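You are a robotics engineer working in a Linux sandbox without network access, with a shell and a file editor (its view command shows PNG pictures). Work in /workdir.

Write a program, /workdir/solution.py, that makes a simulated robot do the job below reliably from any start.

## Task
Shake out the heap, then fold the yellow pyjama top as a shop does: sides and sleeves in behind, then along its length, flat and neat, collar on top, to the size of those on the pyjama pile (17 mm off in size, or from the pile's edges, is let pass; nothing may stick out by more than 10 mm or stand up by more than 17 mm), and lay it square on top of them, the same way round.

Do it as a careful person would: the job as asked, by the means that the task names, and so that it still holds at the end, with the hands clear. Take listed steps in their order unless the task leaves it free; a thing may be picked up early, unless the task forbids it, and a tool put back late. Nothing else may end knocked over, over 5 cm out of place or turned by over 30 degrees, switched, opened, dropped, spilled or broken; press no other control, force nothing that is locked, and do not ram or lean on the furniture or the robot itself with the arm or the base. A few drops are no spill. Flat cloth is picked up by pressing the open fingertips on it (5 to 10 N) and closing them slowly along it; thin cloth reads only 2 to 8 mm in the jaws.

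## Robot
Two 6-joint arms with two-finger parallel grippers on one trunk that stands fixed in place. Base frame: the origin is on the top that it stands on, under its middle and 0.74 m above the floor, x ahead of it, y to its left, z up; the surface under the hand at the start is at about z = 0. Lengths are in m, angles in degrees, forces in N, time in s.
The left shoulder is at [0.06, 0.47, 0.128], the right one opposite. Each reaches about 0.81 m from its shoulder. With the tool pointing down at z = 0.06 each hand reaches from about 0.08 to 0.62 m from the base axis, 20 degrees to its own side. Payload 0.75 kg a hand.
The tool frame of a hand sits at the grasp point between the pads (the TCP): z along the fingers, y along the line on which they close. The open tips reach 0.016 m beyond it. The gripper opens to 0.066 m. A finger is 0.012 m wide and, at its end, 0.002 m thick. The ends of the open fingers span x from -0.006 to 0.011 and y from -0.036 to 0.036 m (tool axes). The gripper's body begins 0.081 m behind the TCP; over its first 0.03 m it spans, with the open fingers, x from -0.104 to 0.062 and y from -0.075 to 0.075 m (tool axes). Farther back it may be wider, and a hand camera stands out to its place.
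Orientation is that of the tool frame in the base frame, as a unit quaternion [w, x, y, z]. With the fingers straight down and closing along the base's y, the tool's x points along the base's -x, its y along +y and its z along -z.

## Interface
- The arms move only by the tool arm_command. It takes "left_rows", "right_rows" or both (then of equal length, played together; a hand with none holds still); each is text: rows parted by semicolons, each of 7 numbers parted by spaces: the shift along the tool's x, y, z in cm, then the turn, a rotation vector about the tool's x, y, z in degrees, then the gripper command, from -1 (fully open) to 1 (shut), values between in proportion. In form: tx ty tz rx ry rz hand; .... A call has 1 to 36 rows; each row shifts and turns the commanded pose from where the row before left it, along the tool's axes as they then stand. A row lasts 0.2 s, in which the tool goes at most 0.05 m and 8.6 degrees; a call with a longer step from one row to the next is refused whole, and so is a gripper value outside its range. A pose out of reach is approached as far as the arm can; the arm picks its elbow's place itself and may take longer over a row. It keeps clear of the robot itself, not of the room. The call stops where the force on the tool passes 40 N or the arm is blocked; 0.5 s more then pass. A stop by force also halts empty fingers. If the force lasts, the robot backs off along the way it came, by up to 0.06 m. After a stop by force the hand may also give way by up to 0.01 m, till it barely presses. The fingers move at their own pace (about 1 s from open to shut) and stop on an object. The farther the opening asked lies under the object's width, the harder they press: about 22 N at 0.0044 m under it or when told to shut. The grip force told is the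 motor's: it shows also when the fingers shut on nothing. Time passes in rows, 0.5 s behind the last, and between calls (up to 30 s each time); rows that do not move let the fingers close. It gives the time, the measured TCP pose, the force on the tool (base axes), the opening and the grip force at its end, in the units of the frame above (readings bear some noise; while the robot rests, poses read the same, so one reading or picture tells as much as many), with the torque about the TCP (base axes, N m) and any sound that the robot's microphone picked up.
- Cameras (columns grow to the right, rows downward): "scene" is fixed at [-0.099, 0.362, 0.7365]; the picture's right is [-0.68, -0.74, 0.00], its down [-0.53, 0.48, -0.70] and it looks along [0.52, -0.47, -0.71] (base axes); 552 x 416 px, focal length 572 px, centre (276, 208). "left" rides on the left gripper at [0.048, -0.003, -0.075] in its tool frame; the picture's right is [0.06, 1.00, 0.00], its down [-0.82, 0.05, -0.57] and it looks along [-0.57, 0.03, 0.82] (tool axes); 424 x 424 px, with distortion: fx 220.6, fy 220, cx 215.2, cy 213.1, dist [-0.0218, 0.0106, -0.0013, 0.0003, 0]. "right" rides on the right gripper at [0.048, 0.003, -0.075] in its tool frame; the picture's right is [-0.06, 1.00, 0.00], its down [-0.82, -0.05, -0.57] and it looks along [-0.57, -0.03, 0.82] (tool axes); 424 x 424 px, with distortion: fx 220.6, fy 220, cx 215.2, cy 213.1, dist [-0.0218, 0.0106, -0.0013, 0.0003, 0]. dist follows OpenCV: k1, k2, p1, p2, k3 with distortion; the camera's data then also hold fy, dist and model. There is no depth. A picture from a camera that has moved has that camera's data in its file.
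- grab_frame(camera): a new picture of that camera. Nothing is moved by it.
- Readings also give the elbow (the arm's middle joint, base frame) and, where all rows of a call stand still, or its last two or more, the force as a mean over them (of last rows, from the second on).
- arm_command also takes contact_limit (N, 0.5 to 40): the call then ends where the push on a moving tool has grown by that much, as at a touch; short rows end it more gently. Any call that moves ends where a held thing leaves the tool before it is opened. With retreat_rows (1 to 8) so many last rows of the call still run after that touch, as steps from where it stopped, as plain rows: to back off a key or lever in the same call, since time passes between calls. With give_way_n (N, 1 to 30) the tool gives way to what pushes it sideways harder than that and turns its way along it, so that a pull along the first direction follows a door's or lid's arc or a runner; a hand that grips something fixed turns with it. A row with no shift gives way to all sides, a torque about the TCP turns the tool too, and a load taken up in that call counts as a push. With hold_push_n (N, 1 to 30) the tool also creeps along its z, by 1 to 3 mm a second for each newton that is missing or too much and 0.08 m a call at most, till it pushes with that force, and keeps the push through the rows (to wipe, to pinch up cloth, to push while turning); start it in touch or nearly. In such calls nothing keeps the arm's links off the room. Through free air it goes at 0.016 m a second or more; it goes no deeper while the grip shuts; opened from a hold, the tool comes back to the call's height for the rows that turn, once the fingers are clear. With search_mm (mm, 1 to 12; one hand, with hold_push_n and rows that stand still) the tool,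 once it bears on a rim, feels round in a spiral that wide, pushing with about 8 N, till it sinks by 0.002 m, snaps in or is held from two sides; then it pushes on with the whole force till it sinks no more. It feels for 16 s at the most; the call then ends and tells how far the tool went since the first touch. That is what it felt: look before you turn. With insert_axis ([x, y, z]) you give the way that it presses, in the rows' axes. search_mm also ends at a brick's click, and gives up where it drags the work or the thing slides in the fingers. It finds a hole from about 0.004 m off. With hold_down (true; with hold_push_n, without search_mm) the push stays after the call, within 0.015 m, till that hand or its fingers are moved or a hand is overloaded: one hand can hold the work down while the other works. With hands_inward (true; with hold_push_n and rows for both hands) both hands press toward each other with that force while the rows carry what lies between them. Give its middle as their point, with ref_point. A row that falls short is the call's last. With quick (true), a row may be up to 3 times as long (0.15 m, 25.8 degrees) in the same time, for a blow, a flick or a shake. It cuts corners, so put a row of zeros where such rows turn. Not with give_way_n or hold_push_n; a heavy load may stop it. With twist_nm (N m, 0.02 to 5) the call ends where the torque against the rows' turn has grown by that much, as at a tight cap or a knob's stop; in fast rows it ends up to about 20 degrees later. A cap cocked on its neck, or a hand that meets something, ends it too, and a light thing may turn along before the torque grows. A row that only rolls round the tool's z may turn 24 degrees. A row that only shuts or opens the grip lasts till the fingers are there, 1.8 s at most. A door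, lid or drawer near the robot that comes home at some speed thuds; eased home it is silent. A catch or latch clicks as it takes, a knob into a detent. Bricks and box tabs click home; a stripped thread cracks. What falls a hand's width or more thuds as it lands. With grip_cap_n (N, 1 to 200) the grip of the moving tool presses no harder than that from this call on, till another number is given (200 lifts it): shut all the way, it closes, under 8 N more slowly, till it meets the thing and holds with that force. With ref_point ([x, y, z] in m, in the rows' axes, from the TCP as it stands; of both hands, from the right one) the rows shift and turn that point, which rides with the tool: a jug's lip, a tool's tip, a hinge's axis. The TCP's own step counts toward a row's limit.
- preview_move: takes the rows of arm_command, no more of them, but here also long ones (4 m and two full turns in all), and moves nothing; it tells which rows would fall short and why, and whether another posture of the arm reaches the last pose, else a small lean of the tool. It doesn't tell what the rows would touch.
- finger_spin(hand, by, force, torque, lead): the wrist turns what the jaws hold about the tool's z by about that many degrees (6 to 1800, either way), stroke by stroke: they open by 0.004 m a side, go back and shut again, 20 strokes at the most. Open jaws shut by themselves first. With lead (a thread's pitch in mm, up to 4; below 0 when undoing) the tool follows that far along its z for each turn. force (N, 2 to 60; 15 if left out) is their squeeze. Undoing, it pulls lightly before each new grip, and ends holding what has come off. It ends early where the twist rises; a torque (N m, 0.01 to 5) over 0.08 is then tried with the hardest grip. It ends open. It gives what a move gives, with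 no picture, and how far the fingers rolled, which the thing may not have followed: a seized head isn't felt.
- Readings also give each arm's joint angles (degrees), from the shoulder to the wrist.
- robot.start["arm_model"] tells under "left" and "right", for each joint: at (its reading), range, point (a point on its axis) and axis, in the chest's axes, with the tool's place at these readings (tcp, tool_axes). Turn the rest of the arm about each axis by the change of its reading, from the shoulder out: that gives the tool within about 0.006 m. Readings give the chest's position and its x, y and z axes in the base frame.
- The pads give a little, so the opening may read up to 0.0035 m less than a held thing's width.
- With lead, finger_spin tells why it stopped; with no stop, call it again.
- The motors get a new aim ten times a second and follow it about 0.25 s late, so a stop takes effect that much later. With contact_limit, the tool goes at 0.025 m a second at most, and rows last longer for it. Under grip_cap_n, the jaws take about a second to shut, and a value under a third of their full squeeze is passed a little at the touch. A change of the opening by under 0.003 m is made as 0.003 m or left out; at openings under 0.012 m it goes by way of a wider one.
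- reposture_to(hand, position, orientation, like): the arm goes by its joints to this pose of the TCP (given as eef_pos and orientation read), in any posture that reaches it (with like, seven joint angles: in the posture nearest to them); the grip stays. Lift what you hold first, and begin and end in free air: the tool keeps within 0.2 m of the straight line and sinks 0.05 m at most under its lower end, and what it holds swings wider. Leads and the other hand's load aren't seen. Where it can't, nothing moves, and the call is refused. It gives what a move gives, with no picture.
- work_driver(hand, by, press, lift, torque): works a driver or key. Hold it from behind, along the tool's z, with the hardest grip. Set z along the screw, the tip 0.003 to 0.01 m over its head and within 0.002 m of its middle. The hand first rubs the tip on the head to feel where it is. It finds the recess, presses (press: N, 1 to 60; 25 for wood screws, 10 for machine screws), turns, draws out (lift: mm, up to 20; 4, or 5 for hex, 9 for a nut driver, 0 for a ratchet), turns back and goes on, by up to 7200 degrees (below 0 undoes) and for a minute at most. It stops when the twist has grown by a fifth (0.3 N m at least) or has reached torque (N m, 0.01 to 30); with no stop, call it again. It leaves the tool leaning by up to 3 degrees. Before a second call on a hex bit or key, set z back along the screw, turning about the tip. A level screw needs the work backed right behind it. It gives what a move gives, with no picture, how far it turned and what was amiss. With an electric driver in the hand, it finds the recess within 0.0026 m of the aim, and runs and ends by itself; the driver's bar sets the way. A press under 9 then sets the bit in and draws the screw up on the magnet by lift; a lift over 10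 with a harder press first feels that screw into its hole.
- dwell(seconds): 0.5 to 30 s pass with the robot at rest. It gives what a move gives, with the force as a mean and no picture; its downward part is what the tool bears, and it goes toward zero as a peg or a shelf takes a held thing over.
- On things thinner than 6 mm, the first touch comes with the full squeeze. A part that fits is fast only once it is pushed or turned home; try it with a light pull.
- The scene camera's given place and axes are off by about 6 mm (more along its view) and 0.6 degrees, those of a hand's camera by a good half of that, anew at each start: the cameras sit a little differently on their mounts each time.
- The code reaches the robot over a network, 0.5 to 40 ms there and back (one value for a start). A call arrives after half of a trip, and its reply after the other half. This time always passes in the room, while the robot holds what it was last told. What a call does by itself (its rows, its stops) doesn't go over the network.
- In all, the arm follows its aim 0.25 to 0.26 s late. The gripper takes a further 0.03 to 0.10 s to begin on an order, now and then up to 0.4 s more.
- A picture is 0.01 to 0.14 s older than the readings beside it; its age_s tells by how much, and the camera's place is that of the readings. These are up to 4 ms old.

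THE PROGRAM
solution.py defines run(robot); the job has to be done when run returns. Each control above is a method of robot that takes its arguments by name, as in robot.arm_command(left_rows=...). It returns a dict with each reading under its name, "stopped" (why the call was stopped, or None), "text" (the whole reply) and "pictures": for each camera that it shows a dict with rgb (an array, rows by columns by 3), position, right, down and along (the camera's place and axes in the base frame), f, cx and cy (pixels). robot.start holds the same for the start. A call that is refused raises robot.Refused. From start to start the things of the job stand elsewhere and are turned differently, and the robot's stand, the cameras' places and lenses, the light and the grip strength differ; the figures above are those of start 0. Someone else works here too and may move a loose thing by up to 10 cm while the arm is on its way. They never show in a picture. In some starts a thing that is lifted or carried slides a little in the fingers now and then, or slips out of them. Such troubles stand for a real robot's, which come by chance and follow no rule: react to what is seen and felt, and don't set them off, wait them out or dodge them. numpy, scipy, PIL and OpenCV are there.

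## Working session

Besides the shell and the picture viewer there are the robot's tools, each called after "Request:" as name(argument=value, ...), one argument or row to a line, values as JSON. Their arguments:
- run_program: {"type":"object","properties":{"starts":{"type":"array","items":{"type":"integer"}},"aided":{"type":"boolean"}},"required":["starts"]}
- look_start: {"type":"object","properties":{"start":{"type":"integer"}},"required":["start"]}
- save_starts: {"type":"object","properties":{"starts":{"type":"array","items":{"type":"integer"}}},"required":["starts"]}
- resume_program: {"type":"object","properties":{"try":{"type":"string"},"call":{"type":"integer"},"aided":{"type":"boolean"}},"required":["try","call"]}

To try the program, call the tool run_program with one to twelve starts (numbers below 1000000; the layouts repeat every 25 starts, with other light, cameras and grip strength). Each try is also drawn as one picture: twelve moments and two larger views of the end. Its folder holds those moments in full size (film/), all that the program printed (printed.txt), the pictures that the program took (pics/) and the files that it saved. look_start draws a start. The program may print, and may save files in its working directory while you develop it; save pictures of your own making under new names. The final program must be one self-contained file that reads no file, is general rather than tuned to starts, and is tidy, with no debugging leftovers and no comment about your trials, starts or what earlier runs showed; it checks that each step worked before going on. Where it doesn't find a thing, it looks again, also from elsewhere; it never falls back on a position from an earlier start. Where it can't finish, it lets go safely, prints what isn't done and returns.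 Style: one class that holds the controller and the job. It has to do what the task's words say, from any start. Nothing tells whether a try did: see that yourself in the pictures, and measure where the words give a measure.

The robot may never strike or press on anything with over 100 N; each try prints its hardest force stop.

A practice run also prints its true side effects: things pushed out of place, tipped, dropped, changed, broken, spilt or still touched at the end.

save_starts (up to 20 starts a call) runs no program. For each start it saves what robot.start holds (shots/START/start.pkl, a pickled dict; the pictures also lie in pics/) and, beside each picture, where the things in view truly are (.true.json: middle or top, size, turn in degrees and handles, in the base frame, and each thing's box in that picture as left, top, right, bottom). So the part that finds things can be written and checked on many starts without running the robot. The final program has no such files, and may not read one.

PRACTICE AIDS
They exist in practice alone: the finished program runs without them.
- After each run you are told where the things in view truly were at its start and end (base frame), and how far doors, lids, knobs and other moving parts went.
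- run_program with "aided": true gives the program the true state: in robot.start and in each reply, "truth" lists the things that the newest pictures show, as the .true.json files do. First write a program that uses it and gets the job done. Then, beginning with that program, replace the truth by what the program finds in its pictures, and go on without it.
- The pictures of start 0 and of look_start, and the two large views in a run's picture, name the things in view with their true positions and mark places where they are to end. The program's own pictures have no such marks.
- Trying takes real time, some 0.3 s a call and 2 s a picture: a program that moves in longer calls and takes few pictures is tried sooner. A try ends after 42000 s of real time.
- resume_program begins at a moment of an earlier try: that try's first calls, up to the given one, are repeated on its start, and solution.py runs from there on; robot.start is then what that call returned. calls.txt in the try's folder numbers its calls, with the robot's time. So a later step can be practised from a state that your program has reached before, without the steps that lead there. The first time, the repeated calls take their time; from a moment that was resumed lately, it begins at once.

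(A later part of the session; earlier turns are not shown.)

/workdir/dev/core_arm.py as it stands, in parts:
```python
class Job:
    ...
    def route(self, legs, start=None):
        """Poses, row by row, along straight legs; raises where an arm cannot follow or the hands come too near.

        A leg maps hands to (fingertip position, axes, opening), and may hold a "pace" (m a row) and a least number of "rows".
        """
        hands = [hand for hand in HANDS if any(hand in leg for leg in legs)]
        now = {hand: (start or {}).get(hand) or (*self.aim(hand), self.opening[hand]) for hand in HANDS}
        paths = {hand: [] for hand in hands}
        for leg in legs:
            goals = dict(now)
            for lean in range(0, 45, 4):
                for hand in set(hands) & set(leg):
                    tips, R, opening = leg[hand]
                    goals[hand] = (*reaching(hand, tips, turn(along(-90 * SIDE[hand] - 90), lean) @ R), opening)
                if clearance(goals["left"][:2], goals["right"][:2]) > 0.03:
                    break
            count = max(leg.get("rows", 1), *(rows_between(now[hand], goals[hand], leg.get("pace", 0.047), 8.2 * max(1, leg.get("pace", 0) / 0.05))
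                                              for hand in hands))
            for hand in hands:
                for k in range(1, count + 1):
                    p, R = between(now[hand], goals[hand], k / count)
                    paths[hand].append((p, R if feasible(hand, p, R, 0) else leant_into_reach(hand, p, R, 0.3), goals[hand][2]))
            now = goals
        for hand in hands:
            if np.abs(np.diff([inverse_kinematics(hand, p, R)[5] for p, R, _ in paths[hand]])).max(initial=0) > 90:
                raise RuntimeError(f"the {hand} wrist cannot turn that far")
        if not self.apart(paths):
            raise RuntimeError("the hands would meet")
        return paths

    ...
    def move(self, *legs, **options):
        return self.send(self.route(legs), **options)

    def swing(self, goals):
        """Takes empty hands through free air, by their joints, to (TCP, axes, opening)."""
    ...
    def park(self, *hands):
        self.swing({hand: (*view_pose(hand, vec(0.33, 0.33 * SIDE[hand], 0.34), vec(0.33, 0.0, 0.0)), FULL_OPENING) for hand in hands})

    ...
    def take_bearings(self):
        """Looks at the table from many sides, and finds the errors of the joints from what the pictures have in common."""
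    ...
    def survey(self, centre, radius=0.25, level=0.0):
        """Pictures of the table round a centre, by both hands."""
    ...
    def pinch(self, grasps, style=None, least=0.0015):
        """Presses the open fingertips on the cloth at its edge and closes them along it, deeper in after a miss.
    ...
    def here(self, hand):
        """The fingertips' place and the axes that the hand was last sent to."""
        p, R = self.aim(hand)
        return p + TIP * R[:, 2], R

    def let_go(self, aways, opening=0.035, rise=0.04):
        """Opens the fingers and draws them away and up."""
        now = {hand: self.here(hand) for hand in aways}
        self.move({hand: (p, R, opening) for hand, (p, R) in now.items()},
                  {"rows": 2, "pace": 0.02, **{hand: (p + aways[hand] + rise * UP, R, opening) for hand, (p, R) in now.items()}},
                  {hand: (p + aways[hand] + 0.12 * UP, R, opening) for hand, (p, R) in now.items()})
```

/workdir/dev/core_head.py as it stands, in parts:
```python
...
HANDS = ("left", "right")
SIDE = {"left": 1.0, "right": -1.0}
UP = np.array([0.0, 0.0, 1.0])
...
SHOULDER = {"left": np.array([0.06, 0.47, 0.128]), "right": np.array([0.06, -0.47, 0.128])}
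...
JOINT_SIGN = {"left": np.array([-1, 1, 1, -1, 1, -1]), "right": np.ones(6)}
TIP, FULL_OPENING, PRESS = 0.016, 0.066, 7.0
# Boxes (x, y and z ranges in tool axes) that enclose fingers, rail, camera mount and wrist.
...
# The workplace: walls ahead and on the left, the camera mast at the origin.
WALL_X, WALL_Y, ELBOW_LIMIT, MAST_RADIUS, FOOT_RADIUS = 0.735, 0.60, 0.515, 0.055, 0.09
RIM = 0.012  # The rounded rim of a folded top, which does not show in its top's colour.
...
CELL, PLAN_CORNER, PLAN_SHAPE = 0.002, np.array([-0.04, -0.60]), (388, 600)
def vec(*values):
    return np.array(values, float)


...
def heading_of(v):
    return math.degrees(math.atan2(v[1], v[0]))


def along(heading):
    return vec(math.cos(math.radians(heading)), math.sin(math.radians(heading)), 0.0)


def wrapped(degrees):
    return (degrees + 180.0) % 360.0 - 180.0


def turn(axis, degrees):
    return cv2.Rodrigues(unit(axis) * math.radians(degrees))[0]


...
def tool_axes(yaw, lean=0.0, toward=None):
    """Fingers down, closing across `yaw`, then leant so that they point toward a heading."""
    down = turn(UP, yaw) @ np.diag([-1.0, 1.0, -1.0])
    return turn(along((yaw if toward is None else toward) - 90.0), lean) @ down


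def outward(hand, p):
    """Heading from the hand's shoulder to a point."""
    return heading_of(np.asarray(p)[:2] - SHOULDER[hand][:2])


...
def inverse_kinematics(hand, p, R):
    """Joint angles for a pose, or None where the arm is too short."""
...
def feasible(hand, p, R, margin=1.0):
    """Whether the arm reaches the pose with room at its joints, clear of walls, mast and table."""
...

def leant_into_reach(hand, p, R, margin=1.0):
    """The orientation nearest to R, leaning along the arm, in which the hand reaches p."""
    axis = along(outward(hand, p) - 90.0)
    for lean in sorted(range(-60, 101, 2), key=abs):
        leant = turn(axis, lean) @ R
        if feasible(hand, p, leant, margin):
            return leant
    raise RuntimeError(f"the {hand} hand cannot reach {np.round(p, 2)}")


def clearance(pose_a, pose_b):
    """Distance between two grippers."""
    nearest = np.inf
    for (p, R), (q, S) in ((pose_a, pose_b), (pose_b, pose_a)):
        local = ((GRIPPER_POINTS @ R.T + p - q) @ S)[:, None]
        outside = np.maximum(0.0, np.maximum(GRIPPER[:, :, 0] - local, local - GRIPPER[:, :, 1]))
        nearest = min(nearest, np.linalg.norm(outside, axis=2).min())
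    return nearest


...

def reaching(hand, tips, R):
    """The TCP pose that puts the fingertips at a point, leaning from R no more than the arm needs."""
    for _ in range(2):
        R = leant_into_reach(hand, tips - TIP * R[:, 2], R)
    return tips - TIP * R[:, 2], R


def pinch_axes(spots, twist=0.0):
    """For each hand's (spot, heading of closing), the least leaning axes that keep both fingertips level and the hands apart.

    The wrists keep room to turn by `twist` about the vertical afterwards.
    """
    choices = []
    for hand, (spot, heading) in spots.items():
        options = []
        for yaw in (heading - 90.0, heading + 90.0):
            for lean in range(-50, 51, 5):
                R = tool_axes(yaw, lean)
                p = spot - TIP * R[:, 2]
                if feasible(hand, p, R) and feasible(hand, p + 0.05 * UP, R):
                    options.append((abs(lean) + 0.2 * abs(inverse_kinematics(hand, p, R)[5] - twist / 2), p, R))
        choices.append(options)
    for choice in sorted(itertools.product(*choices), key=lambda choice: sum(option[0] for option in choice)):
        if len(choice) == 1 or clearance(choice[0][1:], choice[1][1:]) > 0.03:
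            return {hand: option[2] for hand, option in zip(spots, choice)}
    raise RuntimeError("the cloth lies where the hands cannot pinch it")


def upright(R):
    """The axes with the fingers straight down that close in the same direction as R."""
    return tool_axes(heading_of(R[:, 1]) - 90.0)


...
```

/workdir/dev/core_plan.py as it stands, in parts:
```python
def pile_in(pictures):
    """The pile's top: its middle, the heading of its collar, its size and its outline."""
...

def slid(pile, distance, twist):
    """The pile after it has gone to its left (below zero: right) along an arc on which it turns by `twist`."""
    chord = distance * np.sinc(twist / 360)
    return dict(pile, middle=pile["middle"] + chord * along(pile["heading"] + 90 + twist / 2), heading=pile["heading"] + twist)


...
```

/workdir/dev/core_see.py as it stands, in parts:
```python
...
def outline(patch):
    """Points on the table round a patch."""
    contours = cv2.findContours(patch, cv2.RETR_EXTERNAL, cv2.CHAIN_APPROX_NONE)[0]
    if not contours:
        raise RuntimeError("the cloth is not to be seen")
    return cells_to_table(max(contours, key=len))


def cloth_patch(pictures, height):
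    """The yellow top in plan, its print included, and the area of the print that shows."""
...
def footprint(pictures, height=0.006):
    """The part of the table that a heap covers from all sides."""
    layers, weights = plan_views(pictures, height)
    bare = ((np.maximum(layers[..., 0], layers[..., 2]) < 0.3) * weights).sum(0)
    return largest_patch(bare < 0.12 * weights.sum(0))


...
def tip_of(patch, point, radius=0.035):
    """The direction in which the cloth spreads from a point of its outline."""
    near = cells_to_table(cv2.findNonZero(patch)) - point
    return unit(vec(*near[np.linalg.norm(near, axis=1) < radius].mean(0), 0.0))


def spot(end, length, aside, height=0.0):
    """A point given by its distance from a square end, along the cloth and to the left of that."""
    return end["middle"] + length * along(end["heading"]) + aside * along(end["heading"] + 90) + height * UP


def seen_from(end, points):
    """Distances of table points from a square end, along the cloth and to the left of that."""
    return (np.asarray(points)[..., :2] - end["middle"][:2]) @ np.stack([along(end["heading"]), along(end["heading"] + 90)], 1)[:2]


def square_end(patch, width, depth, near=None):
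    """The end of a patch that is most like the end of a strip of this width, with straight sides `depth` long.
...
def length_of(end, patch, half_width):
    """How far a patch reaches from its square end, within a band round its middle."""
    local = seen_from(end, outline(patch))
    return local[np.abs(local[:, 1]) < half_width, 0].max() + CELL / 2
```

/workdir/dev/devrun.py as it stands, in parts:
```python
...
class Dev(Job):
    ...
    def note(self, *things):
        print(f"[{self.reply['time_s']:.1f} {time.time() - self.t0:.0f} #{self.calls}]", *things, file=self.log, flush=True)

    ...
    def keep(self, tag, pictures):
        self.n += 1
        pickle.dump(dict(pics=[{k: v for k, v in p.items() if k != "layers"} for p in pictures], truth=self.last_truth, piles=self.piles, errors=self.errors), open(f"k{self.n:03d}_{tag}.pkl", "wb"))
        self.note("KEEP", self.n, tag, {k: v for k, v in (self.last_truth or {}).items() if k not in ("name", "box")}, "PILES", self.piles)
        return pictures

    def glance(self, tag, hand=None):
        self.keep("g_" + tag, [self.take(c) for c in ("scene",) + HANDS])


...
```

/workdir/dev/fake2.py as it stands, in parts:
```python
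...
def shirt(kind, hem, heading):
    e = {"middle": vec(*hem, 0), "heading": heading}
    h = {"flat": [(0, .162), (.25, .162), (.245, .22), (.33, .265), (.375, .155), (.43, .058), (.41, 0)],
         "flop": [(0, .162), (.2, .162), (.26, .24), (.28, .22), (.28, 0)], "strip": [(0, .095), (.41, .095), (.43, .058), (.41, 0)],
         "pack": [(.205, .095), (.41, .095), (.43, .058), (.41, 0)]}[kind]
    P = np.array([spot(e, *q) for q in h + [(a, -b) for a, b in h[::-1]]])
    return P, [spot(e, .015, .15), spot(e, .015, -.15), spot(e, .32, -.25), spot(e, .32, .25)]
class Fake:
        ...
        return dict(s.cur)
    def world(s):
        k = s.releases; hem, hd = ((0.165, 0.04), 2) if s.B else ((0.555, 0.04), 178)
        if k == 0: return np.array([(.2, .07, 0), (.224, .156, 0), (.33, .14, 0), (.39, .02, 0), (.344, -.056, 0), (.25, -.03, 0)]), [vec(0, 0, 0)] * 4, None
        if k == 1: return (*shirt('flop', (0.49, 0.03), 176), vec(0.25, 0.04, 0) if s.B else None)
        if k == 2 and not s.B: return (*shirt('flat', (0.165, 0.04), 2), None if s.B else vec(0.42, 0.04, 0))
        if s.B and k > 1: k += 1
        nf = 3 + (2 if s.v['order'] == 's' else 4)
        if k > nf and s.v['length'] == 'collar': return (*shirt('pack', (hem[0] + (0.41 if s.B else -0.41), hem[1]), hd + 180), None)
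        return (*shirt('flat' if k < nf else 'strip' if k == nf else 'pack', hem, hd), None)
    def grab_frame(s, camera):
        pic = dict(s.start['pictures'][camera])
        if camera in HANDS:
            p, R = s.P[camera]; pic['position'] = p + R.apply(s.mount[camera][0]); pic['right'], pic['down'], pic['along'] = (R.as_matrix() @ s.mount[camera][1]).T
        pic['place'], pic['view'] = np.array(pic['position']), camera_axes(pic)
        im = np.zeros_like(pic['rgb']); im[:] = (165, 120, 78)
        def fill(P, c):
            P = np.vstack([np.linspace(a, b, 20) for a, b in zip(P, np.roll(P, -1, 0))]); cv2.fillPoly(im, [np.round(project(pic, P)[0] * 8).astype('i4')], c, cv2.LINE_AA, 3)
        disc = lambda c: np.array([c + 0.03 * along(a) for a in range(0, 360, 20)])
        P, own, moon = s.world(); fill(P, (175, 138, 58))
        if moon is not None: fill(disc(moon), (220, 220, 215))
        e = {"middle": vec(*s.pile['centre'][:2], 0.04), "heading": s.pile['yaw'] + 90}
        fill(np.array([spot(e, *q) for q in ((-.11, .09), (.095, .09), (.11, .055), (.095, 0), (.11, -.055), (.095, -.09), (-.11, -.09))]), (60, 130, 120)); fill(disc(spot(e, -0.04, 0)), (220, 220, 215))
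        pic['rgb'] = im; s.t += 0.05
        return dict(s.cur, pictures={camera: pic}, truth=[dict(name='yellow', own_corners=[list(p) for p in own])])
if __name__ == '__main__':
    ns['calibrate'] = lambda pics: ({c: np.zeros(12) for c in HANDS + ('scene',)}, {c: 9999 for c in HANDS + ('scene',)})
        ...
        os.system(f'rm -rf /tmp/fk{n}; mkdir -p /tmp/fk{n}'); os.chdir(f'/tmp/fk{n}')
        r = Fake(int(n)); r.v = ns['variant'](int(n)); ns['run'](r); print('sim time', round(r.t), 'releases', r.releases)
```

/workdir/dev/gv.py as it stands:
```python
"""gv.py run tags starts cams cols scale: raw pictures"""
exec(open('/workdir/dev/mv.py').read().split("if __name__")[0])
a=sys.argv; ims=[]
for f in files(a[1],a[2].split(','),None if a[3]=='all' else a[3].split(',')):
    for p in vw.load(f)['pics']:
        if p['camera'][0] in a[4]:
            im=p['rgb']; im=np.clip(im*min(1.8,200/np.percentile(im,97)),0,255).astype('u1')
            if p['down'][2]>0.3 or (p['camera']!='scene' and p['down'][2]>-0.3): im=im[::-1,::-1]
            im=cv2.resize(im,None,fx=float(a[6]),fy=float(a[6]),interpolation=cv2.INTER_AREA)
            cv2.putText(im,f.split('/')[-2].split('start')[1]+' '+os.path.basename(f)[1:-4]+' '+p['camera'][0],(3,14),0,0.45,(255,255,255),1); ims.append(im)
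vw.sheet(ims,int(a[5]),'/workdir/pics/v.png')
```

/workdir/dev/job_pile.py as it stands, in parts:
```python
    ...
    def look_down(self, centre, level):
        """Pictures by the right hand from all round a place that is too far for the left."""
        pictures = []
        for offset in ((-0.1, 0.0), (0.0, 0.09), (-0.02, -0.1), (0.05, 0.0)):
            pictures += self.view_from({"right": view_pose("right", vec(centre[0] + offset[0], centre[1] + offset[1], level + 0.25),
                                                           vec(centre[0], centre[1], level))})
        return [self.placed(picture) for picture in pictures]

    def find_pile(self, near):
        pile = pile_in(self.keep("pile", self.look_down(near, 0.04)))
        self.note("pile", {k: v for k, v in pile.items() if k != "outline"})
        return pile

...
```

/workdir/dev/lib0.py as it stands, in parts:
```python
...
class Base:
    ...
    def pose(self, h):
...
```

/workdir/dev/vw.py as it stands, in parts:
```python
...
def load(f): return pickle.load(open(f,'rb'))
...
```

```bash
cd /workdir; grep -A9 "\] pile" runs/013_start3/log.txt | head -10 | cut -c1-190; grep -n "hand\b.*short\|fell\|self\|clear" runs/013_start3/calls.txt | head -5 | cut -c1-300; sed -n 66,69p runs/013_start3/calls.txt | cut -c1-200; python3 dev/gv.py 013 g_pushed 3,20 sr 4 0.7
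```

```text
[67.6 71 #64] pile {'middle': array([ 0.2641, -0.3601,  0.    ]), 'heading': 31.83955583123023, 'width': 0.18678464095586467, 'fit': 0.9701404, 'length': 0.2295090665524786}
[69.9 73 #65]    6  l [0.328 0.321 0.333] e[-1.  2.  5.] F[1.1, -0.2, 2.2] g0.0659 r [ 0.331 -0.319  0.324] e[ 3.  0. -4.] F[3.7, 0.5, 2.6] g0.0659 
[72.8 75 #66]    12  r [ 0.296 -0.491  0.148] e[ 2.  3. -1.] F[3.6, -0.5, 2.0] g0.0659 
[74.4 76 #67]    5  r [ 0.299 -0.493  0.014] e[3. 0. 5.] F[0.1, 0.9, 1.5] g0.0659 
[77.3 79 #68]    23  r [ 0.222 -0.398  0.008] e[  57. -131.   -0.] F[3.8, -0.2, -0.6] g0.0659 
[77.3 81 #71] KEEP 2 g_pushed {'centre': [0.288, 0.057, 0.032], 'corners': [[0.187, 0.108, 0.004], [0.336, -0.06, 0.008], [0.386, 0.013, 0.002], [0.217, 0.157, 0.004]], 'top_z': 0.111, 'own_
[78.8 82 #72]    4  r [ 0.233 -0.424  0.142] e[  62. -127.   -6.] F[0.4, 0.6, -1.0] g0.0659 
[78.8 82 #72] expected (0.20000000000000004, -36) [ 0.217  -0.1691  0.    ] -4.1604441687697715
[83.7 84 #73]    22  r [ 0.143 -0.33   0.272] e[  18. -161.   -3.] F[-0.1, -1.3, -2.1] g0.0659 
[85.1 85 #74]   settle right [  18. -161.   -3.] [ 0. -2. -4.] None
66 72.8 s arm_command
67 74.4 s arm_command
68 77.3 s arm_command
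69 77.3 s grab_frame
```

View /workdir/pics/v.png

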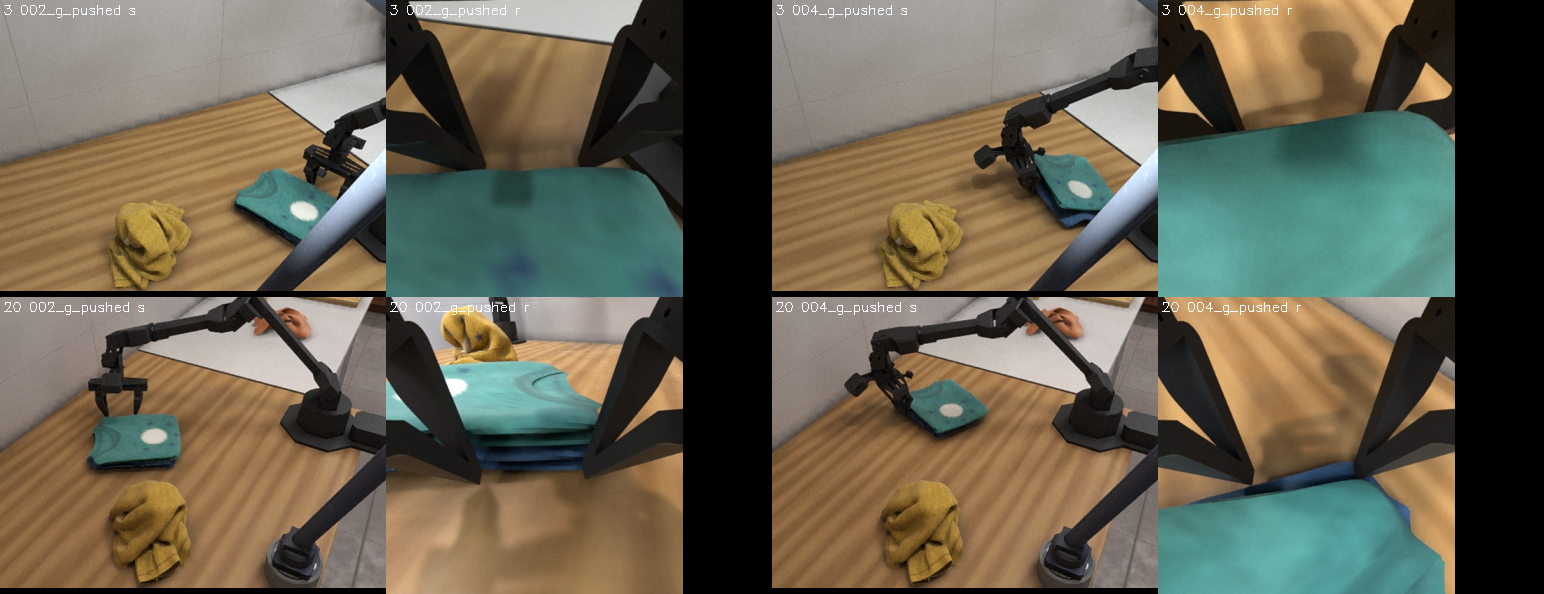

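```bash
cd /workdir/dev; sed -i 's/0.515, 0.055, 0.09/0.515, 0.055, 0.115/' core_head.py; python3 - <<'E'
s=open('core_plan.py').read()
s=s[:s.index('def slid(')]+'''def slid(pile, way, share=1.0):
    """The pile after a share of a way: (distance to its left, its turn, the angle by which it goes aslant)."""
    distance, twist, slant = share * way[0], share * way[1], way[2]
    chord = distance * np.sinc(twist / 360) * along(pile["heading"] + 90 + twist / 2 + slant)
    return dict(pile, middle=pile["middle"] + chord, heading=pile["heading"] + twist)


def way_to(pile, goal):
    """The way that comes nearest to bringing the pile to a goal pose."""
    ahead, aside = seen_from(pile, goal["middle"])
    distance = math.copysign(math.hypot(ahead, aside), aside)
    twist = np.clip(wrapped(goal["heading"] - pile["heading"]), -320 * abs(distance), 320 * abs(distance))
    return distance / np.sinc(twist / 360), twist, np.clip(wrapped(-2 * heading_of((aside, ahead)) - twist) / 2, -28, 28)


def pushing_point(way):
    """Where, along the pile's side, a push makes it take a way."""
    distance, twist, slant = way
    return 0.014 * math.radians(twist) / distance + math.copysign(0.1, distance) * math.tan(math.radians(slant))


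def pushing(hand, pile, way, first, last, leans):
    """Fingertip poses that steer the pile between two shares of a way, or None if the hand cannot follow."""
    side, point = -math.copysign(1, way[0]), np.clip(pushing_point(way), -0.065, 0.045)
    stages = [(slid(pile, way, first), 0.036)] + [(slid(pile, way, share), 0.008) for share in np.linspace(first, last, 6)]
    for lean, yaw in itertools.product(leans, (90, -90)):
        poses = [(spot(stage, point, side * (pile["width"] / 2 + gap), 0.008),
                  tool_axes(stage["heading"] + yaw, lean, stage["heading"] - 90 * side)) for stage, gap in stages]
        if all(feasible(hand, p - TIP * R[:, 2], R) for p, R in poses):
            if np.ptp([inverse_kinematics(hand, p - TIP * R[:, 2], R)[5] for p, R in poses]) < 180:
                return poses
    return None


def pushes(pile, way):
    """The hands and their poses that slide the pile, in one push or two; None if they cannot.

    Fingers that lean well back touch the lowest top alone, so that the others ride on it.
    """
    for leans, share in itertools.product(((30, 35, 25, 40, 45, 50), (20, 15, 10)), (0.0, 0.4, 0.6, 0.25)):
        rest = pushing("right", pile, way, share, 1.0, leans)
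        first = rest and share and pushing("left", pile, way, 0.0, share, (30, 40, 50))
        if rest and (first or not share):
            return [(hand, poses) for hand, poses in (("left", first), ("right", rest)) if poses]
    return None


def way_into_reach(pile, cloth):
    """The way on which to slide the pile so that both hands reach it, short of the cloth and with a way back."""
    options = []
    for way in itertools.product(np.arange(0.03, 0.36, 0.015), range(-60, 61, 5), (0, -12, 12, -24, 24)):
        there = slid(pile, way)
        room = np.hypot(*np.maximum(0, np.abs(seen_from(there, cloth)) - (pile["length"] / 2, pile["width"] / 2)).T).min()
        first, last = (spot(there, ahead, 0.075) - SHOULDER["left"] for ahead in (0.135, -0.1))
        reach = max(np.hypot(*first[:2]), np.hypot(*last[:2]) + 0.02)
        if room > 0.025 and last[0] > 0.04 and reach < 0.78 and there["middle"][1] < cloth[:, 1].min() and abs(pushing_point(way)) < 0.075:
            options.append((10 * max(0, reach - 0.71) + 10 * max(0, 0.08 - last[0]) + 0.5 * way[0]
                            + 0.0015 * abs(way[1]) / way[0] + 0.012 * abs(way[2]), way))
    for _, way in sorted(options):
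        if pushes(pile, way) and pushes(slid(pile, way), way_to(slid(pile, way), pile)):
            return way
    raise RuntimeError("the pile cannot be brought within reach of both hands")


'''
open('core_plan.py','w').write(s)
s=open('job_pile.py').read()
s=s.replace("pile, distance, twist","pile, way")
open('job_pile.py','w').write(s)
E
cat > /tmp/t.py <<'E'
import json,time
for f in ('core_head','core_cam','core_see','core_plan'): exec(open(f'/workdir/dev/{f}.py').read())
lean=lambda ps:[(h[0],round(math.degrees(math.acos(-p[0][1][2,2])))) for h,p in ps]
for n,x,y,h in json.load(open('/workdir/dev/piles.json')):
    pile=dict(middle=vec(x,y,0),heading=h,length=0.229,width=0.189); t=time.time()
    yc=max(0.05,max(spot(pile,a,0.09)[1] for a in (-0.11,0.09))+0.29)
    cloth=np.array([(x,yc-0.1) for x in np.linspace(0.14,0.355,20)]+[(0.355,y) for y in np.linspace(yc-0.1,yc+0.1,10)])
    try:
        w=way_into_reach(pile,cloth); th=slid(pile,w); b=way_to(th,pile)
        assert np.linalg.norm(slid(th,b)['middle']-pile['middle'])<0.003,(w,b)
        print(n,h,th['middle'][:2].round(2),np.round(w,2),round(np.linalg.norm((spot(th,0.135,0.075)-SHOULDER['left'])[:2]),2),lean(pushes(pile,w)),lean(pushes(th,b)),round(time.time()-t,1))
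    except RuntimeError as e: print(n,yc,e)
E
python3 /tmp/t.py | tr -s ' '
```

```text
0 2 [ 0.36 -0.18] [0.19 5. 0. ] 0.7 [('r', 30)] [('r', 25)] 0.1
1 15 [ 0.27 -0.25] [0.18 0. 0. ] 0.7 [('r', 30)] [('r', 30)] 0.1
2 21 [ 0.31 -0.23] [0.21 0. 0. ] 0.68 [('r', 30)] [('r', 30)] 0.1
3 31 [ 0.26 -0.21] [ 0.15 -10. -24. ] 0.64 [('r', 30)] [('r', 30)] 0.2
4 -27 [ 0.45 -0.18] [ 0.24 55. 0. ] 0.71 [('r', 30)] [('r', 15)] 0.2
5 13 [ 0.32 -0.24] [0.18 0. 0. ] 0.71 [('r', 30)] [('r', 30)] 0.1
6 0 [ 0.36 -0.17] [0.26 5. 0. ] 0.7 [('r', 30)] [('l', 40), ('r', 30)] 0.1
7 29 [ 0.27 -0.22] [0.15 0. 0. ] 0.63 [('r', 30)] [('r', 30)] 0.1
8 1 [ 0.4 -0.17] [ 0.24 15. 0. ] 0.7 [('r', 30)] [('l', 50), ('r', 30)] 0.1
9 -2 [ 0.29 -0.2 ] [0.15 0. 0. ] 0.71 [('r', 30)] [('r', 30)] 0.1
10 15 [ 0.36 -0.22] [0.16 0. 0. ] 0.71 [('r', 30)] [('r', 30)] 0.1
11 3 [ 0.41 -0.19] [ 0.27 15. 0. ] 0.71 [('r', 30)] [('r', 30)] 0.1
12 -15 [ 0.37 -0.18] [ 0.19 20. 0. ] 0.71 [('r', 30)] [('l', 50), ('r', 30)] 0.1
13 32 [ 0.38 -0.2 ] [0.16 0. 0. ] 0.66 [('r', 30)] [('r', 30)] 0.1
14 20 [ 0.25 -0.25] [ 0.15 -10. 0. ] 0.7 [('r', 30)] [('r', 30)] 0.1
15 -14 [ 0.39 -0.16] [ 0.18 25. 0. ] 0.7 [('r', 30)] [('l', 50), ('r', 25)] 0.1
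16 -16 [ 0.39 -0.17] [ 0.21 30. 0. ] 0.69 [('r', 30)] [('l', 50), ('r', 30)] 0.1
17 -13 [ 0.32 -0.18] [ 0.18 10. 0. ] 0.71 [('r', 30)] [('r', 25)] 0.1
18 -12 [ 0.43 -0.16] [ 0.24 30. 0. ] 0.7 [('r', 30)] [('l', 40), ('r', 15)] 0.1
19 -17 [ 0.42 -0.17] [ 0.21 35. 0. ] 0.7 [('r', 30)] [('r', 10)] 0.1
20 -28 [ 0.48 -0.19] [ 0.16 60. -12. ] 0.72 [('r', 30)] [('r', 15)] 2.9
21 34 [ 0.33 -0.22] [ 0.24 -5. 0. ] 0.65 [('r', 30)] [('r', 30)] 0.1
22 -7 [ 0.43 -0.16] [ 0.19 25. 0. ] 0.7 [('r', 30)] [('l', 50), ('r', 15)] 0.1
23 -23 [ 0.45 -0.17] [ 0.26 50. 0. ] 0.7 [('r', 30)] [('r', 10)] 0.2
24 19 [ 0.35 -0.23] [0.16 0. 0. ] 0.71 [('r', 30)] [('r', 30)] 0.1
```

```bash
cd /workdir/dev; sed -i 's/share, (30, 40, 50))/share, (30, 40, 50, 58))/' core_plan.py; cat > job_cloth.py <<'E'

    # ---- Carrying cloth between both hands.

    def pair(self, centre, span, axes, facing=0.0, **more):
        """A leg that takes the shut hands to either side of a point, turned together to face a heading."""
        return {**more, **{hand: (vec(*centre) + SIDE[hand] * span / 2 * along(facing + 90), turn(UP, facing) @ axes[hand], 0.0) for hand in HANDS}}

    def shake(self, x, y, z, span, axes):
        self.move(*(self.pair((x + dx, y, z), span, axes, pace=0.15) for dx in (0.06, -0.06, 0.06, -0.06, 0.0)), quick=True)

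    def raised(self, shift):
        return {"rows": 2, **{hand: (self.here(hand)[0] + shift, self.here(hand)[1], 0.0) for hand in HANDS}}

    def take_end(self, end, left_side, half, style=None, twist=0.0):
        """Pinches a square end with both hands, the left one on the given side of it.

        Returns the hands' axes as for facing straight ahead, the heading they face, and how deep they hold.
        """
        edges = {hand: spot(end, 0.0, left_side * SIDE[hand] * half) for hand in HANDS}
        axes = pinch_axes({hand: (edges[hand], end["heading"]) for hand in HANDS}, twist)
        depths = self.pinch({hand: (edges[hand], along(end["heading"]), axes[hand]) for hand in HANDS}, style)
        facing = wrapped(heading_of(edges["left"] - edges["right"]) - 90)
        return {hand: turn(UP, -facing) @ axes[hand] for hand in HANDS}, facing, depths

    # ---- Shaking out and laying flat.

    def spread_heap(self, pictures):
        patch = footprint(pictures)
        hull = cv2.convexHull(outline(patch).astype(np.float32)).reshape(-1, 2).astype(float)
        ends = sorted(max(itertools.combinations(hull, 2), key=lambda two: np.linalg.norm(two[0] - two[1])), key=lambda p: -p[1])
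        inward = {hand: tip_of(patch, end) for hand, end in zip(HANDS, ends)}
        spots = {hand: vec(*end, 0) + 0.018 * inward[hand] for hand, end in zip(HANDS, ends)}
        ways = {hand: np.cross(UP, inward[hand]) for hand in HANDS}
        axes = pinch_axes({hand: (spots[hand], heading_of(ways[hand])) for hand in HANDS})
        self.stage = "heap"
        self.pinch({hand: (spots[hand], ways[hand], axes[hand]) for hand in HANDS}, (0.019, 0.038, 0, 0, 7))
        axes = {hand: turn(UP, wrapped(2 * (90 - heading_of(inward[hand]))) / 2) @ axes[hand] for hand in HANDS}
        y = 0.04
        self.move(self.raised(0.06 * UP), self.pair((0.33, y, 0.25), 0.30, axes), self.pair((0.38, y, 0.45), 0.43, axes))
        self.shake(0.38, y, 0.45, 0.43, axes)
        self.move(self.pair((0.58, y, 0.38), 0.43, axes), self.pair((0.55, y, 0.31), 0.43, axes), self.pair((0.21, y, 0.02), 0.43, axes))
        self.let_go({hand: 0.03 * SIDE[hand] * along(90) for hand in HANDS})

    def lay_by_hem(self, end, left_side, hem_far, y):
        """Hangs the top from its hem, shakes it and lays it along the table; returns the heading from hem to collar."""
        half, crossed = end["width"] / 2 - 0.016, abs(abs(end["heading"]) - 90) < 45
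        self.stage = "hem"
        axes, facing, _ = self.take_end(end, left_side, half, twist=-90 * crossed)
        span, hang = 2 * half + 0.012, 0.43
        x0, x1, way = (0.095, 0.535, 1) if hem_far else (0.62, 0.18, -1)
        x = 0.3 if hem_far else 0.45
        legs = [self.raised(0.05 * UP)]
        if crossed:
            axes = {hand: upright(axes[hand]) for hand in HANDS}
            legs += [self.pair((0.34, y, z), span, axes, share * facing) for share, z in ((1, 0.16), (0.7, 0.26), (0.35, 0.36))]
        self.move(*legs, self.pair((x, y, hang + 0.04), span, axes))
        self.shake(x, y, hang + 0.04, span, axes)
        self.move(self.pair((x0, y, hang + 0.02), span, axes, rows=7), self.pair((x0, y, hang + 0.02), span, axes, rows=3),
                  self.pair((x0 + way * 0.03, y, hang - 0.03), span, axes, rows=2),
                  self.pair((x1 - way * 0.03, y, 0.035), span, axes, pace=0.04), self.pair((x1, y, 0.008), span, axes, rows=2))
        self.let_go({hand: 0.025 * way * along(0) for hand in HANDS})
        return 180.0 if hem_far else 0.0

    def lay_across(self, end, left_side):
        """Puts the hem down a quarter turn round, where each hand can take the corner that the other had."""
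        half = end["width"] / 2 - 0.016
        self.stage = "hem"
        axes, facing, _ = self.take_end(end, left_side, half, twist=-90)
        axes, span = {hand: upright(axes[hand]) for hand in HANDS}, 2 * half + 0.012
        self.move(self.raised(0.05 * UP), self.pair((0.36, 0.05, 0.36), span, axes, facing),
                  *(self.pair((0.34, y, z), span, axes, facing) for y, z, facing in
                    ((0.08, 0.43, -30), (0.13, 0.44, -60), (0.2, 0.42, -90), (0.17, 0.33, -90), (0.2, 0.19, -90), (0.02, 0.03, -90))),
                  self.pair((0.34, -0.01, 0.01), span, axes, -90, rows=2))
        self.let_go({hand: 0.025 * along(-90) for hand in HANDS})
        return 90.0

    def sides_of(self, end):
        far = abs(end["heading"]) > 90
        return {"left": -1 if far else 1, "right": 1 if far else -1}

    def stroke_sleeves(self, end):
        """Strokes both sleeves outward with open fingertips, which turns back a cuff that lies folded over."""
        sides, opening, push = self.sides_of(end), 0.045, self.v["stroke"] == "push"
        starts = {hand: spot(end, 0.335, 0.115 * sides[hand]) for hand in HANDS}
        goals = {hand: spot(end, 0.295, 0.255 * sides[hand]) for hand in HANDS}
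        axes = pinch_axes({hand: (starts[hand], heading_of(goals[hand] - starts[hand]) + 90) for hand in HANDS})
        level = 0.004 if push else self.v["stroke"]
        self.swing({hand: (*reaching(hand, starts[hand] + 0.13 * UP, axes[hand]), opening) for hand in HANDS})
        self.move({hand: (starts[hand] + 0.03 * UP, axes[hand], opening) for hand in HANDS},
                  {"rows": 2, **{hand: (starts[hand] + level * UP, axes[hand], opening) for hand in HANDS}})
        if push:
            self.pressed.update(HANDS)
        self.move({"pace": 0.02, **{hand: (goals[hand] + level * UP, axes[hand], opening) for hand in HANDS}}, **({"hold_push_n": 2} if push else {}))
        self.move({hand: (goals[hand] + 0.13 * UP, axes[hand], opening) for hand in HANDS})

    def look(self, tag, centre, radius, height, level=0.0):
        return cloth_patch(self.keep(tag, self.survey(centre, radius, level)), height)

    def see_top(self, tag, near, depth):
        patch, white = self.look(tag, (0.36, 0.05), 0.25, 0.002)
        top = square_end(patch, 0.325, depth, near)
        local = seen_from(top, outline(patch))
        top.update(length=length_of(top, patch, 0.085), face_up=white.sum() * CELL ** 2 > 0.0015, sleeves=(local[:, 1].max(), -local[:, 1].min()), area=patch.sum() * CELL ** 2)
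        self.note("top", top)
        return dict(top, patch=patch)

    def lay_flat(self, y):
        top, laid = self.see_top("lay1", None, 0.14), False
        for k in range(3):
            far = abs(top["heading"]) > 90
            if laid and far and not top["face_up"]:
                break
            left_side = self.sides_of(top)["left"]
            if far == top["face_up"]:
                top = self.see_top("across", self.lay_across(top, left_side), 0.07)
                near = self.lay_by_hem(top, 1, True, y)
            else:
                near = self.lay_by_hem(top, left_side, not far, y)
            top, laid = self.see_top("lay", near, 0.22), True
            self.stroke_sleeves(top)
            top = self.see_top("stroked", near, 0.22)
        return top

    # ---- Folding.

    def arc(self, start, goal, R, rise):
        return [(start + (goal - start) * (1 - math.cos(a)) / 2 + rise * math.sin(a) * UP, R, 0.0) for a in np.linspace(0, math.pi, 6)[1:]]

    def fold_point(self, end, side, start, goal, rise, level, wipe, tag):
        """Pinches the edge at (length, aside) on one side, and lays that point of the edge at the goal."""
        hand = "left" if side == self.sides_of(end)["left"] else "right"
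        inward, edge = -side * along(end["heading"] + 90), spot(end, start[0], side * start[1])
        R = pinch_axes({hand: (edge, heading_of(inward))})[hand]
        self.park(*HANDS)
        self.stage = tag
        depth = self.pinch({hand: (edge, inward, R)})[hand]
        legs = self.arc(self.here(hand)[0], spot(end, goal[0], side * (goal[1] + depth), level), R, rise)
        self.move(*({"pace": 0.035, hand: leg} for leg in legs), {hand: legs[-1]})
        if wipe:
            self.let_go({hand: 0.045 * inward}, 0.028, 0.006)
        else:
            self.let_go({hand: 0.02 * inward}, 0.028)

    def cuff(self, end, patch, side):
        local = seen_from(end, outline(patch)) * (1, side)
        length = local[local[:, 1] > local[:, 1].max() - 0.004, 0].mean() - 0.012
        return length, local[np.abs(local[:, 0] - length) < 0.004, 1].max()

    def fold_sides(self, top, width):
        cuffs = {side: self.cuff(top, top["patch"], side) for side in (1, -1)}
        for side in (1, -1):
            first = self.v["first"]
            self.fold_point(top, side, (first, top["width"] / 2), (first, width + 0.006 - top["width"] / 2), self.v["rise"], 0.012, False, "side")
        patch = self.look("sides", spot(top, 0.21, 0), 0.22, 0.005)[0]
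        for side, level in ((1, 0.016), (-1, 0.022)):
            length, aside = cuffs[side]
            self.note("cuff", cuffs[side], self.cuff(top, patch, side))
            self.fold_point(top, side, self.cuff(top, patch, side), (length - self.v["pull"][0], width + 0.006 - aside - self.v["pull"][1]),
                            0.85 * (aside - width / 2 - 0.026), level, self.v["wipe"], "cuff")

    def fold_length(self, strip, length):
        half = min(strip["width"], 0.2) / 2 - 0.022
        sides, inward = self.sides_of(strip), along(strip["heading"])
        self.stage = "length"
        axes, facing, depths = self.take_end(strip, sides["left"], half)
        arcs = {hand: self.arc(self.here(hand)[0], spot(strip, 2 * (strip["length"] - length) - depths[hand] - 0.002, sides[hand] * half, 0.022),
                               turn(UP, facing) @ axes[hand], 0.135) for hand in HANDS}
        self.move(*({"pace": 0.04, **{hand: arcs[hand][k] for hand in HANDS}} for k in (0, 1, 2, 3, 4, 4)))
        self.let_go({hand: (0.04 if self.v["wipe"] else 0.02) * inward for hand in HANDS}, 0.03, 0.006 if self.v["wipe"] else 0.04)

    def lay_on_pile(self, pack, pile):
        """Lifts the pack by its fold, which turns its front up, and draws it onto the pile from the collar end."""
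        half, top = min(pack["width"], 0.2) / 2 - 0.024, 0.042
        self.stage = "pack"
        axes, facing, _ = self.take_end(pack, -1, half, self.v["pack"])
        axes, span, hang, heading = {hand: upright(axes[hand]) for hand in HANDS}, 2 * half + 0.004, pack["length"] - 0.012, pile["heading"]
        rolled = {hand: turn(along(-90), self.v["roll"]) @ axes[hand] for hand in HANDS}
        fold = -pack["length"] / 2 + 0.008
        self.move(self.raised(0.05 * UP + 0.02 * along(pack["heading"])),
                  self.pair(spot(pack, 0.6 * hang, 0, hang + top + 0.02), span, axes, facing, pace=0.04))
        self.glance("pack_up")
        over = self.pair(spot(pile, fold + hang + 0.025, 0, top + hang + 0.025), span, axes, heading, pace=0.035)
        self.move(over, dict(over, rows=3))
        self.glance("pack_over")
        self.move(self.pair(spot(pile, fold + hang - 0.02, 0, top + hang - 0.02), span, axes, heading, pace=0.03),
                  self.pair(spot(pile, fold + 0.025, 0, top + 0.04), span, rolled, heading, pace=0.03),
                  self.pair(spot(pile, fold, 0, top + 0.014), span, rolled, heading, rows=3))
        self.glance("pack_down")
        self.let_go({hand: -0.02 * along(heading) for hand in HANDS}, 0.035, 0.02)

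    def work(self):
        pictures = self.take_bearings()
        home = pile = self.find_pile(pile_in(pictures)["middle"])
        self.spread_heap(pictures + self.keep("heap", self.survey((0.29, 0.05), 0.15)))
        top = self.lay_flat(max(0.05, pile["outline"][:, 1].max() + 0.296))
        self.fold_sides(top, 0.189)
        patch, white = self.look("strip", spot(top, 0.21, 0), 0.2, 0.009)
        strip = square_end(patch, 0.19, 0.3, 180); strip["length"] = length_of(strip, patch, 0.085); self.note("strip", strip)
        self.fold_length(strip, 0.235)
        patch, white = self.look("pack", spot(strip, 0.32, 0), 0.11, 0.014)
        pack = square_end(patch, 0.19, 0.17, 180); pack["length"] = length_of(pack, patch, 0.085); self.note("pack", pack)
        way = way_into_reach(pile, outline(patch)[::5])
        there = self.slide(pile, way); self.note("expected", way, there["middle"], there["heading"])
        pile = self.find_pile(there["middle"])
        self.lay_on_pile(pack, pile)
        self.look("laid", pile["middle"], 0.11, 0.056, 0.05)
        self.slide(pile, way_to(pile, home))
        self.keep("final", self.look_down(home["middle"], 0.05))
        self.park(*HANDS)
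E
cat > v4.py <<'E'


def variant(s):
    k = [0, 2, 1, 5, 3, 8, 4, 9, 6, 11, 7, 20].index(s)
    return dict(style=(0.026, 0.04, 1, 4, 7), stroke=(0.009, "push", 0.012)[k % 3], first=(0.05, 0.07)[k // 6], rise=(0.045, 0.068)[k // 3 % 2],
                pull=((0.024, 0.015), (0.012, 0.008))[k // 2 % 2], wipe=(k + k // 4) % 2 == 0,
                pack=((0.036, 0.056, 1, 8, 7), (0.045, 0.06, 1, 5, 7), (0.03, 0.05, 1, 3, 7))[(k + k // 3) % 3], roll=(0, 35)[(k + k // 2) % 2])
E
python3 - <<'E'
s=open('fake2.py').read()
a=s.index('    def world(s):'); b=s.index('    def grab_frame')
s=s[:a]+'''    def world(s):
        k = s.releases; hem, hd = (0.555, 0.05), 178
        if k == 0: return np.array([(.2, .07, 0), (.224, .156, 0), (.33, .14, 0), (.39, .02, 0), (.344, -.056, 0), (.25, -.03, 0)]), [vec(0, 0, 0)] * 4, None
        if k == 1: return (*shirt('flop', (0.49, 0.03), 176), vec(0.25, 0.04, 0) if s.B else None)
        if k == 2: return (*shirt('flop', (0.34, -0.03), 92), None) if s.B else (*shirt('flat', (0.165, 0.05), 2), vec(0.42, 0.04, 0))
        return (*shirt('flat' if k < 7 else 'strip' if k == 7 else 'pack', hem, hd), None)
'''+s[b:]
s=s.replace("r = Fake(int(n));","r = Fake(int(n)); ns['Dev'].slide = moved(r);")
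s=s.replace("if __name__ == '__main__':","""def moved(r):
    def slide(self, pile, way):
        there = ns['Job'].slide(self, pile, way); r.pile = dict(centre=there['middle'], yaw=there['heading'] - 90); return there
    return slide
if __name__ == '__main__':""")
open('fake2.py','w').write(s)
E
sed -i 's/6 7 8 9 10 11/6 7 8 9 20 11/' fk; ./mk job_pile.py job_cloth.py devrun.py v4.py; ./fk
```

```text
failed the left hand cannot reach [ 0.25 -0.11  0.07]
sim time 326 releases 8
failed the left hand cannot reach [ 0.33 -0.16  0.24]
sim time 328 releases 8
failed the right hand cannot reach [ 0.09 -0.1   0.47]
sim time 149 releases 2
failed the left hand cannot reach [ 0.36 -0.09  0.29]
sim time 330 releases 8
failed the left hand cannot reach [ 0.49 -0.07  0.24]
sim time 332 releases 8
failed the right hand cannot reach [ 0.09 -0.1   0.47]
sim time 149 releases 2
failed the left hand cannot reach [ 0.23 -0.1   0.09]
sim time 330 releases 8
failed the left hand cannot reach [ 0.35 -0.09  0.29]
sim time 329 releases 8
failed the right hand cannot reach [ 0.09 -0.1   0.47]
sim time 149 releases 2
failed the right hand cannot reach [ 0.09 -0.1   0.47]
sim time 150 releases 2
failed the left hand cannot reach [0.09 0.24 0.47]
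sim time 149 releases 2
failed the right hand cannot reach [ 0.09 -0.1   0.47]
sim time 149 releases 2
```

```bash
cd /workdir; grep -B12 "^RuntimeError" /tmp/fk0/log.txt | cut -c1-160 | grep -v "^    " | tail -7; grep -B3 Traceback /tmp/fk0/log.txt | cut -c1-200; cat > /tmp/dbg.py <<'E'
import sys,os
sys.argv=sys.argv[:2]; n=int(sys.argv[1])
exec(open('/workdir/dev/fake2.py').read().split("if __name__")[0])
ns['calibrate'] = lambda pics: ({c: np.zeros(12) for c in HANDS + ('scene',)}, {c: 9999 for c in HANDS + ('scene',)})
old=ns['leant_into_reach']
def new(hand,p,R,margin=1.0):
    try: return old(hand,p,R,margin)
    except RuntimeError:
        print(hand,p,'z',R[:,2].round(2),'x',R[:,0].round(2))
        for lean in range(-20,100,20): print(lean,np.round(inverse_kinematics(hand,p,turn(along(outward(hand,p)-90),lean)@R) if inverse_kinematics(hand,p,turn(along(outward(hand,p)-90),lean)@R) is not None else 0))
        raise
ns['leant_into_reach']=new
os.chdir('/tmp'); r=Fake(n); ns['Dev'].slide=moved(r); r.v=ns['variant'](n); ns['run'](r)
E
python3 /tmp/dbg.py 0; python3 /tmp/dbg.py 2
```

```text
  File "<string>", line 1014, in work
  File "<string>", line 994, in lay_on_pile
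  File "<string>", line 650, in move
  File "<string>", line 627, in route
  File "<string>", line 166, in reaching
  File "<string>", line 140, in leant_into_reach
RuntimeError: the left hand cannot reach [ 0.25 -0.11  0.07]
[322.8 6 #259] KEEP 13 g_pack_up {'own_corners': [[0.5347742130893385, -0.09938513160232684, 0.0], [0.5452440621000887, 0.2004321165034019, 0.0], [0.24391980952951461, 0.3110155456995743, 0.0], [0.226
[326.2 6 #260]    14  l [ 0.479 -0.082  0.274] e[ 0.  0. -0.] F[0.8, 0.4, 0.9] g0.004 r [ 0.498 -0.237  0.274] e[-0.  0. -0.] F[-0.1, 0.1, 1.0] g0.004 
[326.2 6 #263] KEEP 14 g_pack_over {'own_corners': [[0.5347742130893385, -0.09938513160232684, 0.0], [0.5452440621000887, 0.2004321165034019, 0.0], [0.24391980952951461, 0.3110155456995743, 0.0], [0.2
[326.2 6 #263] Traceback (most recent call last):
left [ 0.2486 -0.1103  0.072 ] z [ 0.  0. -1.] x [ 0.12 -0.99  0.  ]
-20 0
0 0
20 [ -72.   42.   57.    0.   60. -169.]
40 [ -72.   32.   83.    0.   25. -169.]
60 [ -72.   30.   98. -180.    8.   11.]
80 [ -72.   35.  105. -180.   40.   11.]
failed the left hand cannot reach [ 0.25 -0.11  0.07]
0 real 6
right [ 0.095  -0.1032  0.466 ] z [ 0.  0. -1.] x [-0.  1.  0.]
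-20 0
0 0
20 [ 85.  16.  15.  -0. 128. 175.]
40 [ 85. -11.  62.  -0.  88. 175.]
60 [ 85. -25.  87.  -0.  58. 175.]
80 [ 85. -33. 106.  -0.  27. 175.]
failed the right hand cannot reach [ 0.09 -0.1   0.47]
2 real 3
```

```bash
cd /workdir/dev; python3 - <<'E'
s=open('core_head.py').read()
a=s.index('def leant_into_reach'); b=s.index('def clearance')
s=s[:a]+'''def leant_into_reach(hand, p, R, margin=1.0, roll=None):
    """The orientation nearest to R, leaning along the arm, in which the hand reaches p; the wrist goes on from `roll`."""
    axis = along(outward(hand, p) - 90.0)
    for lean in sorted(range(-60, 101, 2), key=abs):
        leant = turn(axis, lean) @ R
        q = inverse_kinematics(hand, p, leant)
        if q is not None:
            wanted = q[5] if roll is None else roll + wrapped(q[5] - roll)
            leant = leant @ turn(UP, np.clip(wanted, -MOST_ROLL, MOST_ROLL) - wanted)
            if feasible(hand, p, leant, margin):
                return leant
    raise RuntimeError(f"the {hand} hand cannot reach {np.round(p, 2)}")


'''+s[b:]
s=s.replace("TIP, FULL_OPENING, PRESS = 0.016, 0.066, 7.0","TIP, FULL_OPENING, PRESS, MOST_ROLL = 0.016, 0.066, 7.0, 164.0")
s=s.replace('def reaching(hand, tips, R):','def reaching(hand, tips, R, roll=None):').replace("R = leant_into_reach(hand, tips - TIP * R[:, 2], R)","R = leant_into_reach(hand, tips - TIP * R[:, 2], R, roll=roll)")
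s=s.replace("def pinch_axes(spots, twist=0.0):","def pinch_axes(spots, goals=None, twist=0.0):").replace("The wrists keep room to turn by `twist` about the vertical afterwards.","The wrists keep room to go on to their goals, turning by `twist` about the vertical.")
s=s.replace("                    options.append((abs(lean) + 0.2 * abs(inverse_kinematics(hand, p, R)[5] - twist / 2), p, R))",
"""                    roll = inverse_kinematics(hand, p, R)[5]
                    later = roll - twist + outward(hand, goals[hand]) - outward(hand, p) if goals else roll
                    roll = max(abs(roll), abs(later))
                    options.append((abs(lean) + 0.2 * roll + 2 * max(0, roll - 155), p, R))""")
open('core_head.py','w').write(s)
s=open('core_arm.py').read()
s=s.replace("""            goals = dict(now)
""","""            goals = dict(now)
            rolls = {hand: inverse_kinematics(hand, *now[hand][:2])[5] for hand in hands}
""").replace("turn(along(-90 * SIDE[hand] - 90), lean) @ R), opening)","turn(along(-90 * SIDE[hand] - 90), lean) @ R, rolls[hand]), opening)")
s=s.replace("""                    paths[hand].append((p, R if feasible(hand, p, R, 0) else leant_into_reach(hand, p, R, 0.3), goals[hand][2]))
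""","""                    R = leant_into_reach(hand, p, R, 0.2, rolls[hand])
                    rolls[hand] = inverse_kinematics(hand, p, R)[5]
                    paths[hand].append((p, R, goals[hand][2]))
""")
s=s.replace("""        for hand in hands:
            if np.abs(np.diff([inverse_kinematics(hand, p, R)[5] for p, R, _ in paths[hand]])).max(initial=0) > 90:
                raise RuntimeError(f"the {hand} wrist cannot turn that far")
""","")
open('core_arm.py','w').write(s)
s=open('job_cloth.py').read()
s=s.replace("def take_end(self, end, left_side, half, style=None, twist=0.0):","def take_end(self, end, left_side, half, goal, facing_there=0.0, style=None):")
s=s.replace("the left one on the given side of it.","the left one on the given side of it, so that they can take it to a goal.")
s=s.replace("""        axes = pinch_axes({hand: (edges[hand], end["heading"]) for hand in HANDS}, twist)
""","""        facing = wrapped(heading_of(edges["left"] - edges["right"]) - 90)
        axes = pinch_axes({hand: (edges[hand], end["heading"]) for hand in HANDS},
                          {hand: vec(*goal[:2], 0) + SIDE[hand] * half * along(facing_there + 90) for hand in HANDS}, facing_there - facing)
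""").replace("""        facing = wrapped(heading_of(edges["left"] - edges["right"]) - 90)
        return""","        return")
s=s.replace("""        axes, facing, _ = self.take_end(end, left_side, half, twist=-90 * crossed)
        span, hang = 2 * half + 0.012, 0.43
        x0, x1, way = (0.095, 0.535, 1) if hem_far else (0.62, 0.18, -1)
""","""        span, hang = 2 * half + 0.012, 0.43
        x0, x1, way = (0.095, 0.535, 1) if hem_far else (0.62, 0.18, -1)
        axes, facing, _ = self.take_end(end, left_side, half, (min(x0, x1), y))
""")
s=s.replace("half, twist=-90)","half, (0.34, 0.1), -90.0)").replace('self.take_end(strip, sides["left"], half)','self.take_end(strip, sides["left"], half, spot(strip, 0.38, 0))').replace('half, self.v["pack"])','half, spot(pile, -0.1, 0), pile["heading"], self.v["pack"])')
open('job_cloth.py','w').write(s)
E
./mk job_pile.py job_cloth.py devrun.py v4.py; ./fk
```

```text
sim time 361 releases 9
sim time 365 releases 9
sim time 358 releases 9
sim time 369 releases 9
sim time 363 releases 9
sim time 355 releases 9
sim time 375 releases 9
sim time 368 releases 9
sim time 366 releases 9
sim time 355 releases 9
failed the hands would meet
sim time 145 releases 2
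sim time 368 releases 9
```

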